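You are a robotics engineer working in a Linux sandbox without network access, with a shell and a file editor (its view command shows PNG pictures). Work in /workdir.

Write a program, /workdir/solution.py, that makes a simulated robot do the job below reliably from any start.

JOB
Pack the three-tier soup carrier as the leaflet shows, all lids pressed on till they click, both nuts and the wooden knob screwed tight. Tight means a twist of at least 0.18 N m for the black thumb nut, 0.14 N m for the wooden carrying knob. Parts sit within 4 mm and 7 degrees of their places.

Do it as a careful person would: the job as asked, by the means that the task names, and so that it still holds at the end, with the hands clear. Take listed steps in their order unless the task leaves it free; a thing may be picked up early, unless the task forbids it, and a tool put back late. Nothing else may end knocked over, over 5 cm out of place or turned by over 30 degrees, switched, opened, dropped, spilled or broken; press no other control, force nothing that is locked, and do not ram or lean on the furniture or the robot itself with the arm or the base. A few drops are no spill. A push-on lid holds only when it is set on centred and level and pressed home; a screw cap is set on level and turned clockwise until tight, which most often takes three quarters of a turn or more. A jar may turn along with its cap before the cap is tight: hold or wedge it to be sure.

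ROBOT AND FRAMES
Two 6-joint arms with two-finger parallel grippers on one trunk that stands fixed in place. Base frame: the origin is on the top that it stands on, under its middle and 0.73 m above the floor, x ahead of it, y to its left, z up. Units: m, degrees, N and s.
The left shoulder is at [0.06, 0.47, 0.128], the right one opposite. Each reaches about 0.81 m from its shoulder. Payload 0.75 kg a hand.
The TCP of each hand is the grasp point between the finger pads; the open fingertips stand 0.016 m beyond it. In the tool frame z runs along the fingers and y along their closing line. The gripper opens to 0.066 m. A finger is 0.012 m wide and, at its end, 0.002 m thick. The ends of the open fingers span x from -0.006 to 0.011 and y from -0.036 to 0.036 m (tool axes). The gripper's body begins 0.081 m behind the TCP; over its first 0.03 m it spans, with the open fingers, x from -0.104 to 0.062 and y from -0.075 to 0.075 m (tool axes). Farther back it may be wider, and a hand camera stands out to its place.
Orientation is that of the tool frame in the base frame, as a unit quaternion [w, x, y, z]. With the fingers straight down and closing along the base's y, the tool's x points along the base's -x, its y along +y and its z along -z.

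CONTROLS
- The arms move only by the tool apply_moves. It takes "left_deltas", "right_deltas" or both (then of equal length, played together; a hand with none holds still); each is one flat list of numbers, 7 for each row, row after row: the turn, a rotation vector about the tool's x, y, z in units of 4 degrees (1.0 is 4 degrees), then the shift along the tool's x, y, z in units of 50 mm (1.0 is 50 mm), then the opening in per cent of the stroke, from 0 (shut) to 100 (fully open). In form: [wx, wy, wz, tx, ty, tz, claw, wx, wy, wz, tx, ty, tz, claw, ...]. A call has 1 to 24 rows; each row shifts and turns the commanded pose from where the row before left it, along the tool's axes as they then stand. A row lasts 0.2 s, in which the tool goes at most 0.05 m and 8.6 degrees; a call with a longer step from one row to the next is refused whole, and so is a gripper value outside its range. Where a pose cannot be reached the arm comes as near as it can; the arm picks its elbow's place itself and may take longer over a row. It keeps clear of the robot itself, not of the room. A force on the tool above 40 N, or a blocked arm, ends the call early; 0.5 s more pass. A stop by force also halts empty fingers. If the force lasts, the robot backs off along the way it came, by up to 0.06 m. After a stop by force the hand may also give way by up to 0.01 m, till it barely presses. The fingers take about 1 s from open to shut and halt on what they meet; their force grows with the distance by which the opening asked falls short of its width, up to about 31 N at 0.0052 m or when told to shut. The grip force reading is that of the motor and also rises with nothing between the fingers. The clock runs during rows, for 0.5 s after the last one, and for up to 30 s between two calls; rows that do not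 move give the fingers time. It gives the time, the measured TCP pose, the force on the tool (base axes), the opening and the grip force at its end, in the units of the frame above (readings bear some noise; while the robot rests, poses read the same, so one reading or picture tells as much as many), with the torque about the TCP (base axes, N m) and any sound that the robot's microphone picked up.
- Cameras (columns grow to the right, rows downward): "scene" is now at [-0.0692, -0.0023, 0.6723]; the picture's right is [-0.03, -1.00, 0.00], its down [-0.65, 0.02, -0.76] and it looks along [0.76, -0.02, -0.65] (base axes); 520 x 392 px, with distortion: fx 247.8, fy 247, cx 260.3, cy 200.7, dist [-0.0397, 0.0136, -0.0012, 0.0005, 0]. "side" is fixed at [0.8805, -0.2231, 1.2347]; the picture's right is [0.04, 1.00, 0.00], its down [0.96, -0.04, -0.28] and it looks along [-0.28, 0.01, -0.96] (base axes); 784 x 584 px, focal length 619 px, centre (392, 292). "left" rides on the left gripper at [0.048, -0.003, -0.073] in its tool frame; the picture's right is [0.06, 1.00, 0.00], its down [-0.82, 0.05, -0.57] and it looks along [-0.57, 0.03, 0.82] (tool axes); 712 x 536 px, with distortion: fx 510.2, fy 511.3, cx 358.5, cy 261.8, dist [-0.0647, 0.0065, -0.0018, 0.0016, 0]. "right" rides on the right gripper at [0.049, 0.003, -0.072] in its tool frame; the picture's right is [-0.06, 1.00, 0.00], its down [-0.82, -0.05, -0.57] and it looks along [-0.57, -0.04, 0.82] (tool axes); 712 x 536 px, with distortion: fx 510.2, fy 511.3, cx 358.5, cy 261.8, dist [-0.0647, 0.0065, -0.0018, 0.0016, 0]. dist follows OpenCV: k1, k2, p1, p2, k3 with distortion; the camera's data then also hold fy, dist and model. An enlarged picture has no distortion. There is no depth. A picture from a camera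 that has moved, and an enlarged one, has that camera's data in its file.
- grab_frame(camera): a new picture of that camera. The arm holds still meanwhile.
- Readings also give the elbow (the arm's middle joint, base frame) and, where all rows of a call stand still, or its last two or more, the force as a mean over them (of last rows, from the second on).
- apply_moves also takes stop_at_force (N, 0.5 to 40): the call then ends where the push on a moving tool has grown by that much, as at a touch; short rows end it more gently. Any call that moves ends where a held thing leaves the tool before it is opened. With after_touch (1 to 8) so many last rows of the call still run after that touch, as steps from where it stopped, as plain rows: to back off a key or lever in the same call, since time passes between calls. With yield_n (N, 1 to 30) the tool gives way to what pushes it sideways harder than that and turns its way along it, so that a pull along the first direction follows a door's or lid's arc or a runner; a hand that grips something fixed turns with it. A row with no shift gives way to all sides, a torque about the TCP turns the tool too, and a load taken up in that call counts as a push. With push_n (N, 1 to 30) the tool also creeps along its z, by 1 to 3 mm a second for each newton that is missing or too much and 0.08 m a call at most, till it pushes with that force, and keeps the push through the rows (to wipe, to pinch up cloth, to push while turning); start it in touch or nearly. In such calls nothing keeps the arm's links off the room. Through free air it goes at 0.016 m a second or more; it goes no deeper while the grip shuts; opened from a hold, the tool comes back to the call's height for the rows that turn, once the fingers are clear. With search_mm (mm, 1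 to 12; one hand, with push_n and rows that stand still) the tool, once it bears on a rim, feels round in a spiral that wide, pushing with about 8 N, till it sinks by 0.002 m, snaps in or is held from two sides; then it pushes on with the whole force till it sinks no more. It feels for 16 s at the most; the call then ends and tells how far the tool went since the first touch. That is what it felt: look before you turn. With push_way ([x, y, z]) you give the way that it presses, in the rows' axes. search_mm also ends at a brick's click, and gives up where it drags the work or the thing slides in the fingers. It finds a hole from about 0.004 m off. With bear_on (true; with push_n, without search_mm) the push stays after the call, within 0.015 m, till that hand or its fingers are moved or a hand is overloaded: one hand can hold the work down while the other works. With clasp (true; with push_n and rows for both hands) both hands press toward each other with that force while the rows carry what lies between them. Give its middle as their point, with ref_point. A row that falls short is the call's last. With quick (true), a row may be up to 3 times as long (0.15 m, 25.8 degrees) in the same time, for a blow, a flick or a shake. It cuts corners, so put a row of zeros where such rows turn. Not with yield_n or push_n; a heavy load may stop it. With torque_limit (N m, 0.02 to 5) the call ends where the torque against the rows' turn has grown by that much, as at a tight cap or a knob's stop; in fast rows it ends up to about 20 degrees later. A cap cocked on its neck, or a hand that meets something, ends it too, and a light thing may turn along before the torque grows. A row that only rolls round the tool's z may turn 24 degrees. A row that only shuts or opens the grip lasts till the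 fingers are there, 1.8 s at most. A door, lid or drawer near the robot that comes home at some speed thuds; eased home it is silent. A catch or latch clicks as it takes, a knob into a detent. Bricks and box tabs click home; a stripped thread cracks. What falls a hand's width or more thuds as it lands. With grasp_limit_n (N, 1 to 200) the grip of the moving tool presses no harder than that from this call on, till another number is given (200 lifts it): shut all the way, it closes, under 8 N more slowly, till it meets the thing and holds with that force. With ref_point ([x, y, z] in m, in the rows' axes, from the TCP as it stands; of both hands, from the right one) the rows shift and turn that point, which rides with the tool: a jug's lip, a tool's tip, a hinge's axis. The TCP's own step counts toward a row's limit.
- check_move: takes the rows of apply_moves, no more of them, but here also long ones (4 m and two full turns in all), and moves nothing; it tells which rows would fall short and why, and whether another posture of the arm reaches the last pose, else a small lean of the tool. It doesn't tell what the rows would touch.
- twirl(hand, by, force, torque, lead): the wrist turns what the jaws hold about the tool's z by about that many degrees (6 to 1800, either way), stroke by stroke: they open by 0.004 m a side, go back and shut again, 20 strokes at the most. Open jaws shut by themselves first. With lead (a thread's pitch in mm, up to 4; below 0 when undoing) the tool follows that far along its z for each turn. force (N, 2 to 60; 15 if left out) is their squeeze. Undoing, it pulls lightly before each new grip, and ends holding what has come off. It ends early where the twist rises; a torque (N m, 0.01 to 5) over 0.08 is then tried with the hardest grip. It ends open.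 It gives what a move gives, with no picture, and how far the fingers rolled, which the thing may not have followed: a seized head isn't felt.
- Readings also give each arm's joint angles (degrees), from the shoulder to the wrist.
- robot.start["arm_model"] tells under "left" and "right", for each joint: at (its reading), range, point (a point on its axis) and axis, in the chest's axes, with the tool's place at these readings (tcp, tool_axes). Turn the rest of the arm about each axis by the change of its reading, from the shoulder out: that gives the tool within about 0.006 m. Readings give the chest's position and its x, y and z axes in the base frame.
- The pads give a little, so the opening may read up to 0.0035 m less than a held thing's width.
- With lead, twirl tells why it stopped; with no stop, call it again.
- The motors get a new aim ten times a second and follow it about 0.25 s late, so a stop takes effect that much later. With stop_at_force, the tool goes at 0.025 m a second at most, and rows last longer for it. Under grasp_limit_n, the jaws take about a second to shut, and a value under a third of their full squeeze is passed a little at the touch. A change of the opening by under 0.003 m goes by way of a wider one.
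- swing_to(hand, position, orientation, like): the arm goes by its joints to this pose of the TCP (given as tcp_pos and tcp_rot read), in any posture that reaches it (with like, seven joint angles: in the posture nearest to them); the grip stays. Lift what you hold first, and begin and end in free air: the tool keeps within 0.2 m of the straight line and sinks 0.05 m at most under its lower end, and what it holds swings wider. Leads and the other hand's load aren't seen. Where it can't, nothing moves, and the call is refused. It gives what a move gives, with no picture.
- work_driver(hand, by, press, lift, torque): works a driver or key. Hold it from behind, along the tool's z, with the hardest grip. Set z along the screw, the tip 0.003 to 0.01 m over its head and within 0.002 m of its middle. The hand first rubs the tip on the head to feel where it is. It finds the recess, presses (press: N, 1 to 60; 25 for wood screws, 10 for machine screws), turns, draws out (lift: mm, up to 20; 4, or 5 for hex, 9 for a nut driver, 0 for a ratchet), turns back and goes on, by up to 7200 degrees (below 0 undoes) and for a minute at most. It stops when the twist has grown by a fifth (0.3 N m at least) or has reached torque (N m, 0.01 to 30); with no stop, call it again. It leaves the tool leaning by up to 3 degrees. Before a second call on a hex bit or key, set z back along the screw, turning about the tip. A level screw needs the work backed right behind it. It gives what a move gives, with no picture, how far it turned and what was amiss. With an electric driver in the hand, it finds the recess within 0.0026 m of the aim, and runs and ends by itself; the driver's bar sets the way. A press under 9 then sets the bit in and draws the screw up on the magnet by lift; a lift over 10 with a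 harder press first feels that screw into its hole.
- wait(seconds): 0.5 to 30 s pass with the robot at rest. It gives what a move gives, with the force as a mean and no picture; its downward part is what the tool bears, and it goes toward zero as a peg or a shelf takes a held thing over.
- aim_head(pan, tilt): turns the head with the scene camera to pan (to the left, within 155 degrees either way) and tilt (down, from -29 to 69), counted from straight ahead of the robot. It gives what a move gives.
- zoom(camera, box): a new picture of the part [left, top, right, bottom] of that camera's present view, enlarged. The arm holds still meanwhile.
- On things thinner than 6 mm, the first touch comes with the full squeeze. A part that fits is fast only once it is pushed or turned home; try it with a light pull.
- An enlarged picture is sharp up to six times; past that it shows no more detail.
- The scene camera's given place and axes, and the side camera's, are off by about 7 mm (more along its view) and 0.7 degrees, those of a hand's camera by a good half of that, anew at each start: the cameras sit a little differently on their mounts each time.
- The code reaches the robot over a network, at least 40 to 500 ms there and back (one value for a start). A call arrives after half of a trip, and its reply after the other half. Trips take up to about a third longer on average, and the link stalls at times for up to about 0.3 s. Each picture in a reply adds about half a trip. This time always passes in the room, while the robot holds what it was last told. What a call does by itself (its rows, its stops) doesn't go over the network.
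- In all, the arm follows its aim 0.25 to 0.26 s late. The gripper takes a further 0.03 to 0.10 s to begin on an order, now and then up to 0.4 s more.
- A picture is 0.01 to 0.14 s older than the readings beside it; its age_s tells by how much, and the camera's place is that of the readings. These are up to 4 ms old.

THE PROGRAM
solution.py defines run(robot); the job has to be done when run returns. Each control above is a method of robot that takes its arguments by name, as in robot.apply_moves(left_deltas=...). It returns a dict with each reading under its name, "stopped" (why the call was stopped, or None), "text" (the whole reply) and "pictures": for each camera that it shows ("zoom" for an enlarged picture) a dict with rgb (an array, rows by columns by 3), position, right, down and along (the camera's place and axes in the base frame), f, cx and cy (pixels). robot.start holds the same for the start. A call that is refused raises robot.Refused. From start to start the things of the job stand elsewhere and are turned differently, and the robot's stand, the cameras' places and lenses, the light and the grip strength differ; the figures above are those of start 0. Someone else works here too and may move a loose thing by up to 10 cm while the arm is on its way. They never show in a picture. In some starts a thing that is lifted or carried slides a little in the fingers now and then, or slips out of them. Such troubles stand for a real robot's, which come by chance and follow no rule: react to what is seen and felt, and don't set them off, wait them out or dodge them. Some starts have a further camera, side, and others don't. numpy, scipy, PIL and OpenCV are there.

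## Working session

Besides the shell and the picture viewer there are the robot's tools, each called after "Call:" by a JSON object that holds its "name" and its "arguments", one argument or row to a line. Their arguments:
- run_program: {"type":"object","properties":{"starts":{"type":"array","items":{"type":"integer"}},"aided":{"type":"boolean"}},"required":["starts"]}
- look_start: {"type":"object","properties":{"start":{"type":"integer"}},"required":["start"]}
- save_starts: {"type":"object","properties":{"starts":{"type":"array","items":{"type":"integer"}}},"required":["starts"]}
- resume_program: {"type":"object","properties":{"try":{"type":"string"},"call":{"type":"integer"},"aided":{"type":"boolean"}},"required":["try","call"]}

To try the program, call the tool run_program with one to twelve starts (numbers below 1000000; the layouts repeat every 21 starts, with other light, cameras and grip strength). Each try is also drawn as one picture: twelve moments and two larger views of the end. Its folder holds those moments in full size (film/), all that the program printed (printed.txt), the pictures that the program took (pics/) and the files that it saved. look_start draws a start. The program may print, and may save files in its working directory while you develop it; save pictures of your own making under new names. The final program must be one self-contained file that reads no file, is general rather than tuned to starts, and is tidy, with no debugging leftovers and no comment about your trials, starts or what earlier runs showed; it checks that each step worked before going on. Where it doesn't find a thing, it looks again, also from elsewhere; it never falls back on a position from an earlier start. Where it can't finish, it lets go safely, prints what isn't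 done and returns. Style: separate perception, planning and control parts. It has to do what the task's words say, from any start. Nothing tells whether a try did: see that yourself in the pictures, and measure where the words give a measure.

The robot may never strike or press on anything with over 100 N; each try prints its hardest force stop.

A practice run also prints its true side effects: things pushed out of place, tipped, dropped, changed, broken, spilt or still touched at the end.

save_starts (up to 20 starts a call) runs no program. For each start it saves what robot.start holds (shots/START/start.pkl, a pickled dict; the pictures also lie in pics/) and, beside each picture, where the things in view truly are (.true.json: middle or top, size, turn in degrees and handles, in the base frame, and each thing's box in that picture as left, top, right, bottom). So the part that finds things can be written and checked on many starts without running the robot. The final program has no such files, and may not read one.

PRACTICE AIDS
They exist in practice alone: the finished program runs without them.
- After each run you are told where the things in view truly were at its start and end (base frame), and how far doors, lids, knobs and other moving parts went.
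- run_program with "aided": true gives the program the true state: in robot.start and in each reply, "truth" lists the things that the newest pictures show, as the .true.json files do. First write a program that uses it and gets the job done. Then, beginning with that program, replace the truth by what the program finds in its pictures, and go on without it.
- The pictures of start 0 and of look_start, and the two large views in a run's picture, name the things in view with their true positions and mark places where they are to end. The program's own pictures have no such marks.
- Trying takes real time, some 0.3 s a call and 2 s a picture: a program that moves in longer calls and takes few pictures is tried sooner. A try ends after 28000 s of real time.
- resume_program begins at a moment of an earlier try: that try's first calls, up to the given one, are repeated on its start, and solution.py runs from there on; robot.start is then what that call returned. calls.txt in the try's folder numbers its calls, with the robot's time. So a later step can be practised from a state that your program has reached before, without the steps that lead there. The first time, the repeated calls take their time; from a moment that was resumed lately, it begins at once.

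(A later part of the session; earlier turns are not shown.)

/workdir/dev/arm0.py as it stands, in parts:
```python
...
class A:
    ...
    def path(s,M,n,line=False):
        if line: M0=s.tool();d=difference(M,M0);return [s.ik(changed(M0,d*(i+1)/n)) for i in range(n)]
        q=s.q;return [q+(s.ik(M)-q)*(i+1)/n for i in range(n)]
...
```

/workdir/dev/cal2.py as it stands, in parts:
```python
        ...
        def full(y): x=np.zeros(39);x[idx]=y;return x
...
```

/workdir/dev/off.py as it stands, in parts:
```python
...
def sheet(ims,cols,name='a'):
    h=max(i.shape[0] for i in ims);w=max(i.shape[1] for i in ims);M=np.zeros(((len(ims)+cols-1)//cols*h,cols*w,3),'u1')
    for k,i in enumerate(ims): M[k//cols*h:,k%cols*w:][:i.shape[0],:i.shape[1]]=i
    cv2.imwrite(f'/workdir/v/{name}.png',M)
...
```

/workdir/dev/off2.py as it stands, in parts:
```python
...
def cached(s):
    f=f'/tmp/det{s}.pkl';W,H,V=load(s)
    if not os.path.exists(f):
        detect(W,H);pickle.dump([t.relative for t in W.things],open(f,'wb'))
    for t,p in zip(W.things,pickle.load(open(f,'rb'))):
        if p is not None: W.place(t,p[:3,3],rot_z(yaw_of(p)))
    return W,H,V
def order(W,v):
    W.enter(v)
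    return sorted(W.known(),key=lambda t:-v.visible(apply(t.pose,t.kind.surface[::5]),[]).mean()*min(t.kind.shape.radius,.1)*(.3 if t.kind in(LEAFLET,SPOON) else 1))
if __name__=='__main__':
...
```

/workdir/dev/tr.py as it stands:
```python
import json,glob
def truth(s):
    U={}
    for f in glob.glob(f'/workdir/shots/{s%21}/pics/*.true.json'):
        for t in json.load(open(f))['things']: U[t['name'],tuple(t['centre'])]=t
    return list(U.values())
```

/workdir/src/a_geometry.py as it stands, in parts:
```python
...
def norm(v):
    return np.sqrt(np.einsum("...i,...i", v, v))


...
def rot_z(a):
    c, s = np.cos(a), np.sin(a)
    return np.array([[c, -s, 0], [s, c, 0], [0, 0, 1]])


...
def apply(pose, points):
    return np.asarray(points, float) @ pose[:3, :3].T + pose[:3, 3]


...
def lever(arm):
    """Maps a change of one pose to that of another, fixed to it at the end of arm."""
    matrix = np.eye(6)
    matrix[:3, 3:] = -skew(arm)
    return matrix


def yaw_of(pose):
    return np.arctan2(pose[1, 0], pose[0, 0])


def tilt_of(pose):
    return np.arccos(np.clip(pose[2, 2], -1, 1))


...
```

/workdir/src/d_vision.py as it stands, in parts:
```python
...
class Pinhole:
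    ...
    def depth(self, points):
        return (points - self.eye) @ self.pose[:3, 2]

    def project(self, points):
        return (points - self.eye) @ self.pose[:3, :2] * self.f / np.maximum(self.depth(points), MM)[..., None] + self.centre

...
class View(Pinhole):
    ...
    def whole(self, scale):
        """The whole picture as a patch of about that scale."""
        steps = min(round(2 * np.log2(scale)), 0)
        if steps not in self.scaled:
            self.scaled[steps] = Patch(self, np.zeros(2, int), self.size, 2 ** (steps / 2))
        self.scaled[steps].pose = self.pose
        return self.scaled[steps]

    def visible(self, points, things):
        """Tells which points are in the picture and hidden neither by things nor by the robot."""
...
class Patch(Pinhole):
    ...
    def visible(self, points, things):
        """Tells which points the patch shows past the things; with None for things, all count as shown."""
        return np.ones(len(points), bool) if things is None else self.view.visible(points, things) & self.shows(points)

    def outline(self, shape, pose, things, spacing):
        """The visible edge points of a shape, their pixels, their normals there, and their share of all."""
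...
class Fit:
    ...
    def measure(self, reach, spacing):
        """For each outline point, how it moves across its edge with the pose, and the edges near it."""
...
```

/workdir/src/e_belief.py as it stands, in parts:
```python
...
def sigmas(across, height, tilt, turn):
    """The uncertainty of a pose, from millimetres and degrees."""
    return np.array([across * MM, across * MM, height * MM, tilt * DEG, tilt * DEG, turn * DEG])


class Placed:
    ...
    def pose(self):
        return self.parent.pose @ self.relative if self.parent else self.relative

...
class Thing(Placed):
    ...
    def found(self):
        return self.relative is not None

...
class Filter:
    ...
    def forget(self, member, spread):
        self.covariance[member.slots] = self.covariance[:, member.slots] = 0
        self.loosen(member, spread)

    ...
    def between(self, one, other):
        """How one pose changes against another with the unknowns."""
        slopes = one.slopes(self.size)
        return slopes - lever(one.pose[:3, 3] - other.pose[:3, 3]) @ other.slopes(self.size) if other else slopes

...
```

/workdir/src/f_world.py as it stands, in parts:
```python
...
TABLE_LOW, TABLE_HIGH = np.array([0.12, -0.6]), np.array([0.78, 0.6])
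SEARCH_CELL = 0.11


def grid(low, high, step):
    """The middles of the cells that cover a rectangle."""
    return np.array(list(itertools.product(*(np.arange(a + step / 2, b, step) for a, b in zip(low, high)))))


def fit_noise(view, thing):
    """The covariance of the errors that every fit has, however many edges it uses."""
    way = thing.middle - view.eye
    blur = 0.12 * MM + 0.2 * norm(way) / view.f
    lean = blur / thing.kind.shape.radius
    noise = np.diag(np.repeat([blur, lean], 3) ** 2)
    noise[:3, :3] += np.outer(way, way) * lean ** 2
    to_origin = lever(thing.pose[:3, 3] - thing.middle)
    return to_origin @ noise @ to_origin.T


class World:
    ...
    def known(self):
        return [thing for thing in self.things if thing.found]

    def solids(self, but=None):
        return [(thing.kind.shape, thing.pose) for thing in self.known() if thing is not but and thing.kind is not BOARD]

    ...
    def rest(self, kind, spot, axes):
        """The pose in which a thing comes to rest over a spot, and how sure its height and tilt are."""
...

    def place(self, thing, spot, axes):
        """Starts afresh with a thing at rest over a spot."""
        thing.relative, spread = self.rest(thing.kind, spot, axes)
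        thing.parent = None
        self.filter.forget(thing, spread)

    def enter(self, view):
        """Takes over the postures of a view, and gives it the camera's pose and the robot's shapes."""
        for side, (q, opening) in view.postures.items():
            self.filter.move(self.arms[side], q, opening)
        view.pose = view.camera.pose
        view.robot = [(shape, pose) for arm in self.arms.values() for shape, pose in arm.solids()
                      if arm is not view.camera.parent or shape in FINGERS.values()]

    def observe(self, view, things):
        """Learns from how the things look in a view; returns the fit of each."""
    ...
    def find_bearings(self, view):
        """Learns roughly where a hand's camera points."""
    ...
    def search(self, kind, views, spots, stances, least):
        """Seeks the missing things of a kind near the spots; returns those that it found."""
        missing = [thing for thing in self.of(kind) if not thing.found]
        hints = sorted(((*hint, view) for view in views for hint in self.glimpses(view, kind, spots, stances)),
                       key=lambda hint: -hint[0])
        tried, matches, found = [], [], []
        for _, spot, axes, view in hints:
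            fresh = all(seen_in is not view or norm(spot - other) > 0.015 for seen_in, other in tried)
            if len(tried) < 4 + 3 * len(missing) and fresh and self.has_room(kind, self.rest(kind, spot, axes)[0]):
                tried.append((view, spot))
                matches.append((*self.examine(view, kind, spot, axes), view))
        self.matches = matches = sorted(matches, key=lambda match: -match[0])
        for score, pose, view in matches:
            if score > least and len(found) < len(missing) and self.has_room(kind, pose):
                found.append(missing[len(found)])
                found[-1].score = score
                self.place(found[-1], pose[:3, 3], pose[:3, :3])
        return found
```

View /workdir/v/cal7.png

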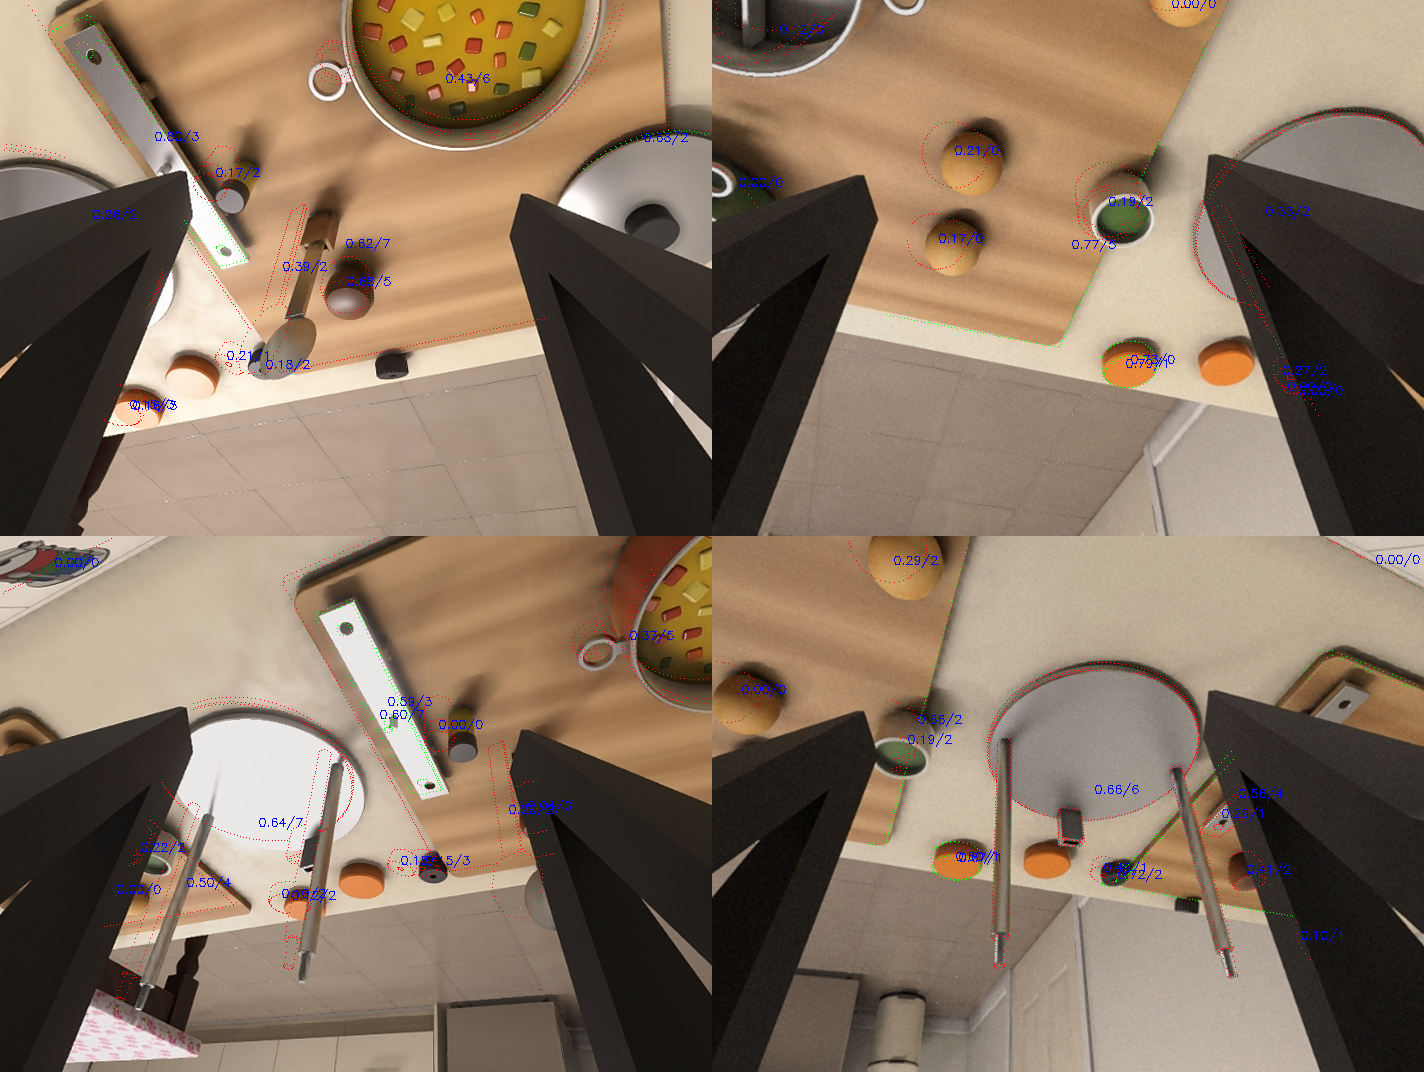

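```bash
cd /workdir && python - <<'EOF'
s=open('/workdir/src/f_world.py').read()
s=s.replace('''    def place(self, thing, spot, axes):
        """Starts afresh with a thing at rest over a spot."""
        thing.relative, spread = self.rest(thing.kind, spot, axes)
        thing.parent = None
        self.filter.forget(thing, spread)
''','''    def place(self, thing, spot, axes, view):
        """Starts afresh with a thing that a view shows at rest over a spot."""
        thing.relative, spread = self.rest(thing.kind, spot, axes)
        thing.parent = None
        self.filter.forget(thing, spread)
        across = np.linalg.svd([thing.middle - view.eye])[2][1:] @ lever(thing.middle - thing.pose[:3, 3])[:3]
        self.filter.measure(across @ self.filter.between(thing, view.camera), np.zeros(2), np.full(2, 2.5 * MM))
''')
s=s.replace("self.place(found[-1], pose[:3, 3], pose[:3, :3])","self.place(found[-1], pose[:3, 3], pose[:3, :3], view)")
s=s.replace("blur = 0.12 * MM + 0.2 * norm(way) / view.f","blur = ROUGHNESS.get(thing.kind, 0.12) * MM + 0.2 * norm(way) / view.f")
s=s.replace("SEARCH_CELL = 0.11\n","SEARCH_CELL = 0.11\nROUGHNESS = {BOARD: 1.5, LEAFLET: 3.0, SPOON: 0.6, ROLL: 0.3, KNOB: 0.25}\n")
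open('/workdir/src/f_world.py','w').write(s)
s=open('/workdir/dev/off2.py').read()
s=s.replace("rot_z(yaw_of(p)))","rot_z(yaw_of(p)),H[0])").replace("*min(t.kind.shape.radius,.1)*(.3 if t.kind in(LEAFLET,SPOON) else 1)","**2*t.kind.shape.radius**.3*(.03 if t.kind in(BOARD,LEAFLET,SPOON) else 1)")
open('/workdir/dev/off2.py','w').write(s)
EOF
python dev/off2.py 0 7
```

```text
0 3 missing ['nut']
[ 0.1  0.4 -0.2 -1.9 -3.4  2.9] [-3.1  3.3  1.1] [-0.1 -0.1  0. ] [ 1.9 -1.3  7.7 -0.2 -0.2  0.1] [0.4 0.5 1.4]
[ 0.6 -0.   0.1 -3.2 -0.5  3.6] [1.3 1.8 3.1] [-0.4  0.1  0. ] [-5.  -0.4 -1.2 -0.2  0.2  0.1] [0.4 0.5 1.5]
board:11/11 board:10/11 leaflet:5/5 frame:8/8 blue tin:5/7 green tin:5/6 red tin:5/5 steel lid:4/4 yoke:7/7 spoon:0/5 pot lid:5/5 pot lid:6/6 pot:7/7 pot:7/8 roll:6/7 roll:7/7 roll:5/5 roll:4/4 knob:6/6 phial:7/8 phial:4/4 nut:3/3
7 3 missing []
[ 1.3  0.4 -0.  -4.6 -0.3 -0.6] [1.5 4.5 4.1] [-0.1 -0.1  0. ] [ 5.4  0.3 -2.   0.4  0.2 -0.1] [0.4 0.5 1.5]
[-1.   0.2 -0.   2.5 -0.8  3.8] [-3.6 -3.4  1.4] [ 0.2 -0.1 -0. ] [ 0.5  7.4 -1.   0.3  0.3  0. ] [0.4 0.5 1.6]
board:11/11 board:9/9 leaflet:6/6 frame:6/8 blue tin:5/7 green tin:3/4 red tin:10/10 steel lid:5/5 yoke:8/8 spoon:1/6 pot lid:5/5 pot lid:6/6 pot:7/7 pot:4/5 roll:6/8 roll:6/6 roll:8/8 roll:2/3 knob:5/6 phial:5/5 phial:3/3 nut:4/5 nut:0/3
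```

View /workdir/v/cal7.png

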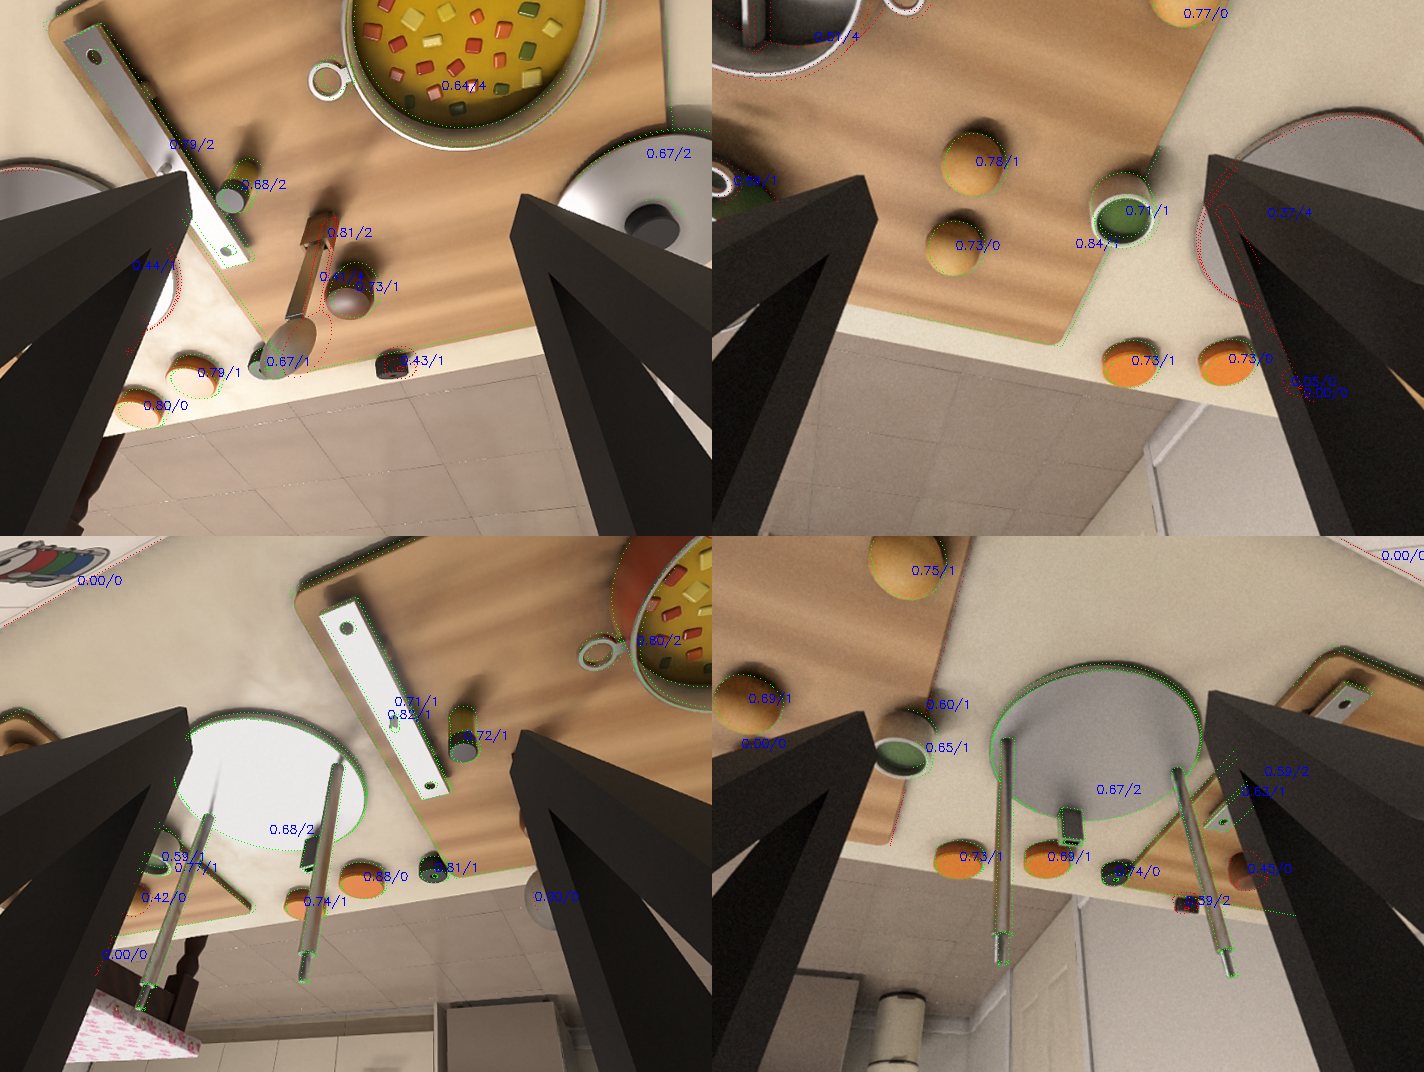

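```bash
cd /workdir && cat > dev/crop.py <<'EOF'
from off2 import *
def calibrated(s):
    W,H,V=cached(s)
    for v in H[1:]: W.observe(v,W.known())
    V=V[8:]+V[:8]
    for i,v in enumerate(V):
        if i<2: W.find_bearings(v)
        W.observe(v,order(W,v))
    for v in H+V: W.enter(v)
    return W,H,V
def crops(W,V,t,n=4,size=340,rad=None,over=True):
    out=[];rad=rad or t.kind.shape.radius*1.15
    vs=sorted(V,key=lambda v:-v.visible(apply(t.pose,t.kind.surface),W.solids(t)).mean()**3/norm(v.eye-t.middle)*v.f)[:n]
    for v in vs:
        c=v.project(t.middle);sc=size/2/(rad*v.f/v.depth(t.middle));M=np.array([[sc,0,size/2-sc*c[0]],[0,sc,size/2-sc*c[1]]])
        im=cv2.warpAffine(v.rgb[...,::-1],M,(size,size),flags=cv2.INTER_CUBIC);im=(255*(im/255)**.7).astype('u1')
        for u in (W.known() if over else []):
            if norm(u.middle-t.middle)>rad+u.kind.shape.radius: continue
            _,px,_,_=v.whole(1).outline(u.kind.shape,u.pose,W.solids(u),5/sc)
            for x,y in np.rint(px*sc+M[:,2]).astype(int):
                if 0<=x<size and 0<=y<size: im[y,x]=(0,255,0) if u is t else (255,100,0)
        out.append(im);v.scaled={}
    return out
if __name__=='__main__':
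    ims=[]
    for s in(7,8,13):
        W,H,V=calibrated(s);ims+=crops(W,V+H,W.of(SPOON)[0],3,300)
        ims+=crops(W,V+H,W.of(NUT)[1] if s==7 else W.of(YOKE)[0],2,300)
    sheet(ims,5)
EOF
python dev/crop.py; python -c "
import sys;sys.path.insert(0,'dev')
from tr import *
for s in(0,7,8,13): print([t for t in truth(s) if 'spoon' in t['name'] or 'yoke' in t['name']][:2])"
```

```text
[{'name': 'carrier yoke', 'centre': [0.467, 0.143, 0.026], 'size': [0.176, 0.024, 0.018], 'yaw': 180.0, 'tilt': 0, 'foot_top_z': [0.017, 0.035], 'box': [402, 130, 469, 363]}, {'name': 'carrier spoon', 'centre': [0.544, 0.217, 0.083], 'size': [0.032, 0.006, 0.147], 'yaw': 90.0, 'tilt': 2, 'foot_top_z': [0.009, 0.156], 'box': [516, 376, 598, 545]}]
[{'name': 'carrier yoke', 'centre': [0.465, 0.105, 0.026], 'size': [0.176, 0.024, 0.018], 'yaw': -180.0, 'tilt': 0, 'foot_top_z': [0.017, 0.035], 'box': [315, 129, 362, 346]}, {'name': 'carrier spoon', 'centre': [0.541, 0.18, 0.083], 'size': [0.032, 0.006, 0.147], 'yaw': 90.0, 'tilt': 2, 'foot_top_z': [0.009, 0.156], 'box': [409, 358, 462, 487]}]
[{'name': 'carrier yoke', 'centre': [0.475, 0.105, 0.026], 'size': [0.176, 0.024, 0.018], 'yaw': 157.0, 'tilt': 0, 'foot_top_z': [0.017, 0.035], 'box': [268, 150, 385, 350]}, {'name': 'carrier spoon', 'centre': [0.541, 0.18, 0.083], 'size': [0.032, 0.006, 0.147], 'yaw': 90.0, 'tilt': 2, 'foot_top_z': [0.009, 0.156], 'box': [404, 353, 457, 492]}]
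[{'name': 'carrier yoke', 'centre': [0.466, 0.103, 0.026], 'size': [0.176, 0.024, 0.018], 'yaw': 9.0, 'tilt': 5, 'foot_top_z': [0.009, 0.043], 'box': [257, 130, 353, 341]}, {'name': 'carrier spoon', 'centre': [0.491, 0.18, 0.083], 'size': [0.032, 0.006, 0.147], 'yaw': 90.0, 'tilt': 2, 'foot_top_z': [0.009, 0.156], 'box': [412, 299, 474, 437]}]Traceback (most recent call last):
  File "/workdir/dev/crop.py", line 27, in <module>
    W,H,V=calibrated(s);ims+=crops(W,V+H,W.of(SPOON)[0],3,300)
                             ~~~~~^^^^^^^^^^^^^^^^^^^^^^^^^^^^
  File "/workdir/dev/crop.py", line 13, in crops
    vs=sorted(V,key=lambda v:-v.visible(apply(t.pose,t.kind.surface),W.solids(t)).mean()**3/norm(v.eye-t.middle)*v.f)[:n]
       ~~~~~~^^^^^^^^^^^^^^^^^^^^^^^^^^^^^^^^^^^^^^^^^^^^^^^^^^^^^^^^^^^^^^^^^^^^^^^^^^^^^^^^^^^^^^^^^^^^^^^^^^^^^^^^
  File "/workdir/dev/crop.py", line 13, in <lambda>
    vs=sorted(V,key=lambda v:-v.visible(apply(t.pose,t.kind.surface),W.solids(t)).mean()**3/norm(v.eye-t.middle)*v.f)[:n]
                                        ~~~~~^^^^^^^^^^^^^^^^^^^^^^^
  File "/workdir/src/a_geometry.py", line 76, in apply
    return np.asarray(points, float) @ pose[:3, :3].T + pose[:3, 3]
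                                       ~~~~^^^^^^^^
TypeError: 'NoneType' object is not subscriptable
```

View /workdir/v/a.png

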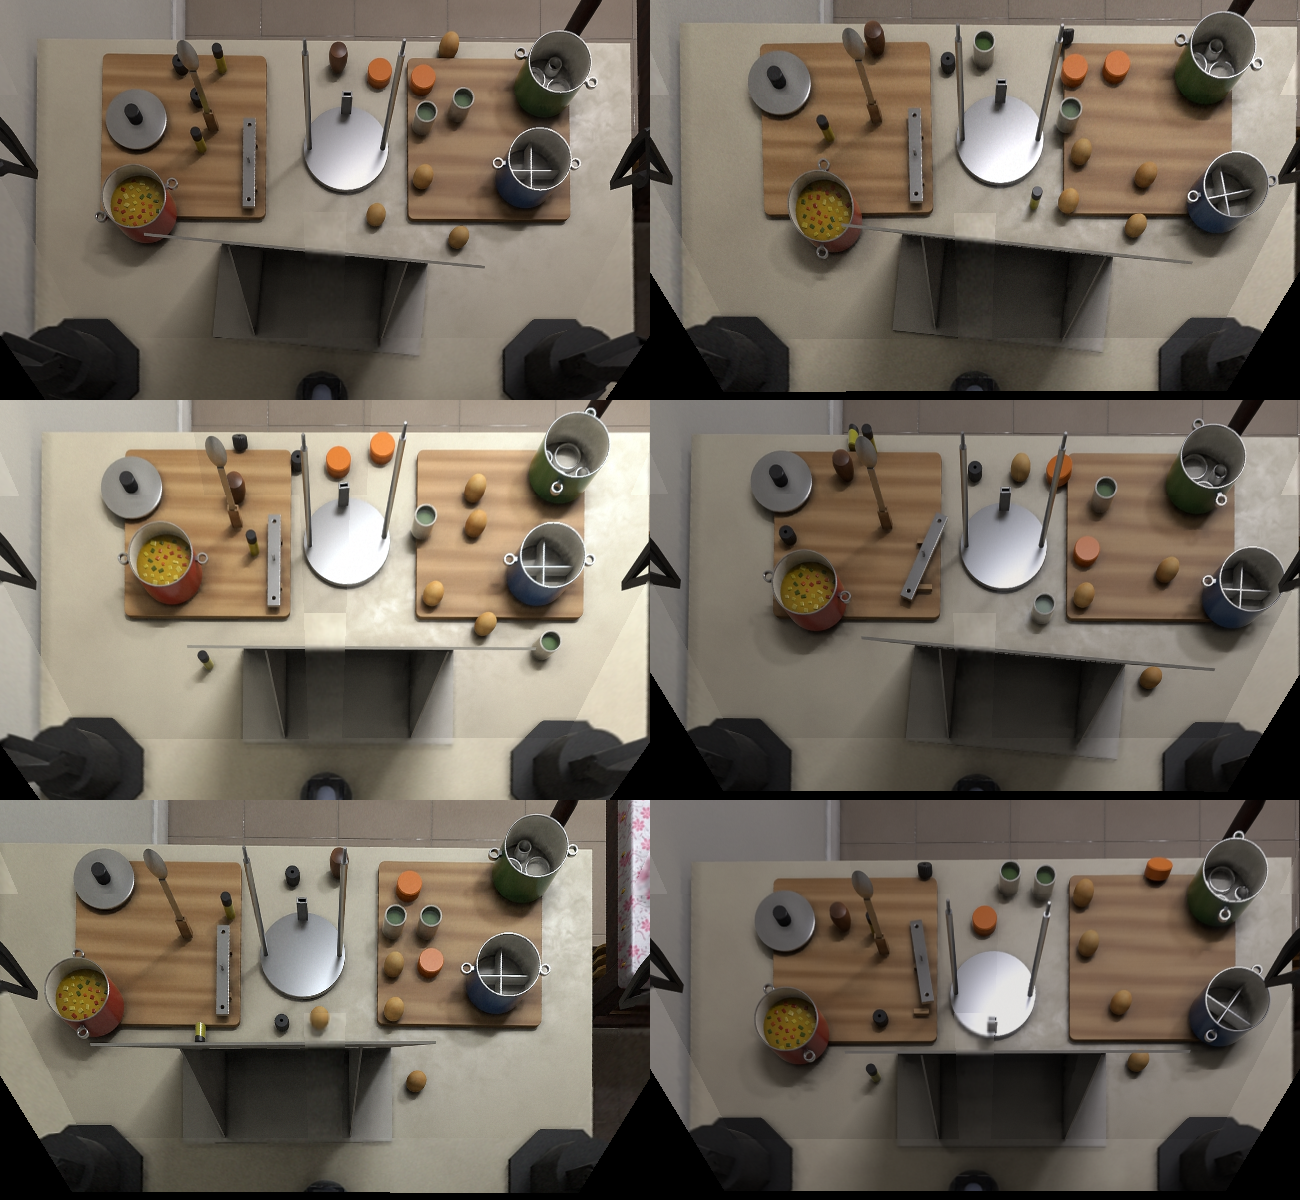

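```bash
cd /workdir && cat > /tmp/t.py <<'EOF'
import sys;sys.path.insert(0,'/workdir/dev')
from crop import *
ims=[]
for s in(7,8,13):
    W,H,V=calibrated(s);print([t.name for t in W.things if not t.found]);sp=W.of(SPOON)[0];sp.relative=None
    W.search(SPOON,H[1:2],grid([.4,.1],[.65,.3],.11),[rot_z(np.pi/2)],.2);print([round(m[0],2) for m in W.matches])
    for i in range(3): f=Fit(V+H[1:],SPOON,sp.pose,np.diag(sigmas(3,1,3,10)**2),W.solids(sp));sp.relative=f.pose
    print(f.quality,f.pose[:3,3]*1000,yaw_of(f.pose)/DEG,tilt_of(f.pose)/DEG)
    ims+=crops(W,V+H,sp,3,330)
    ims+=crops(W,V+H,W.of(NUT)[1] if s==7 else W.of(YOKE)[0],2,330)
sheet(ims,5)
EOF
python /tmp/t.py
```

```text
[]
[np.float64(0.58), np.float64(0.44), np.float64(0.27), np.float64(0.24), np.float64(0.22), np.float64(0.18), np.float64(0.11)]
0.441456471611593 [546.5 176.4  10.5] 91.73335317473564 1.2359385348712173
['spoon', 'phial', 'phial']
[np.float64(0.57), np.float64(0.31), np.float64(0.19), np.float64(0.18), np.float64(0.15), np.float64(0.12)]
0.537716224927983 [549.  174.3  10.5] 87.88405286758952 1.409935031701154
['roll', 'phial']
[np.float64(0.54), np.float64(0.53), np.float64(0.49), np.float64(0.39), np.float64(0.39), np.float64(0.22), np.float64(0.1)]
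0.4491526356366264 [496.8 180.1  10.7] 90.18813673238215 0.8754134154148314
```

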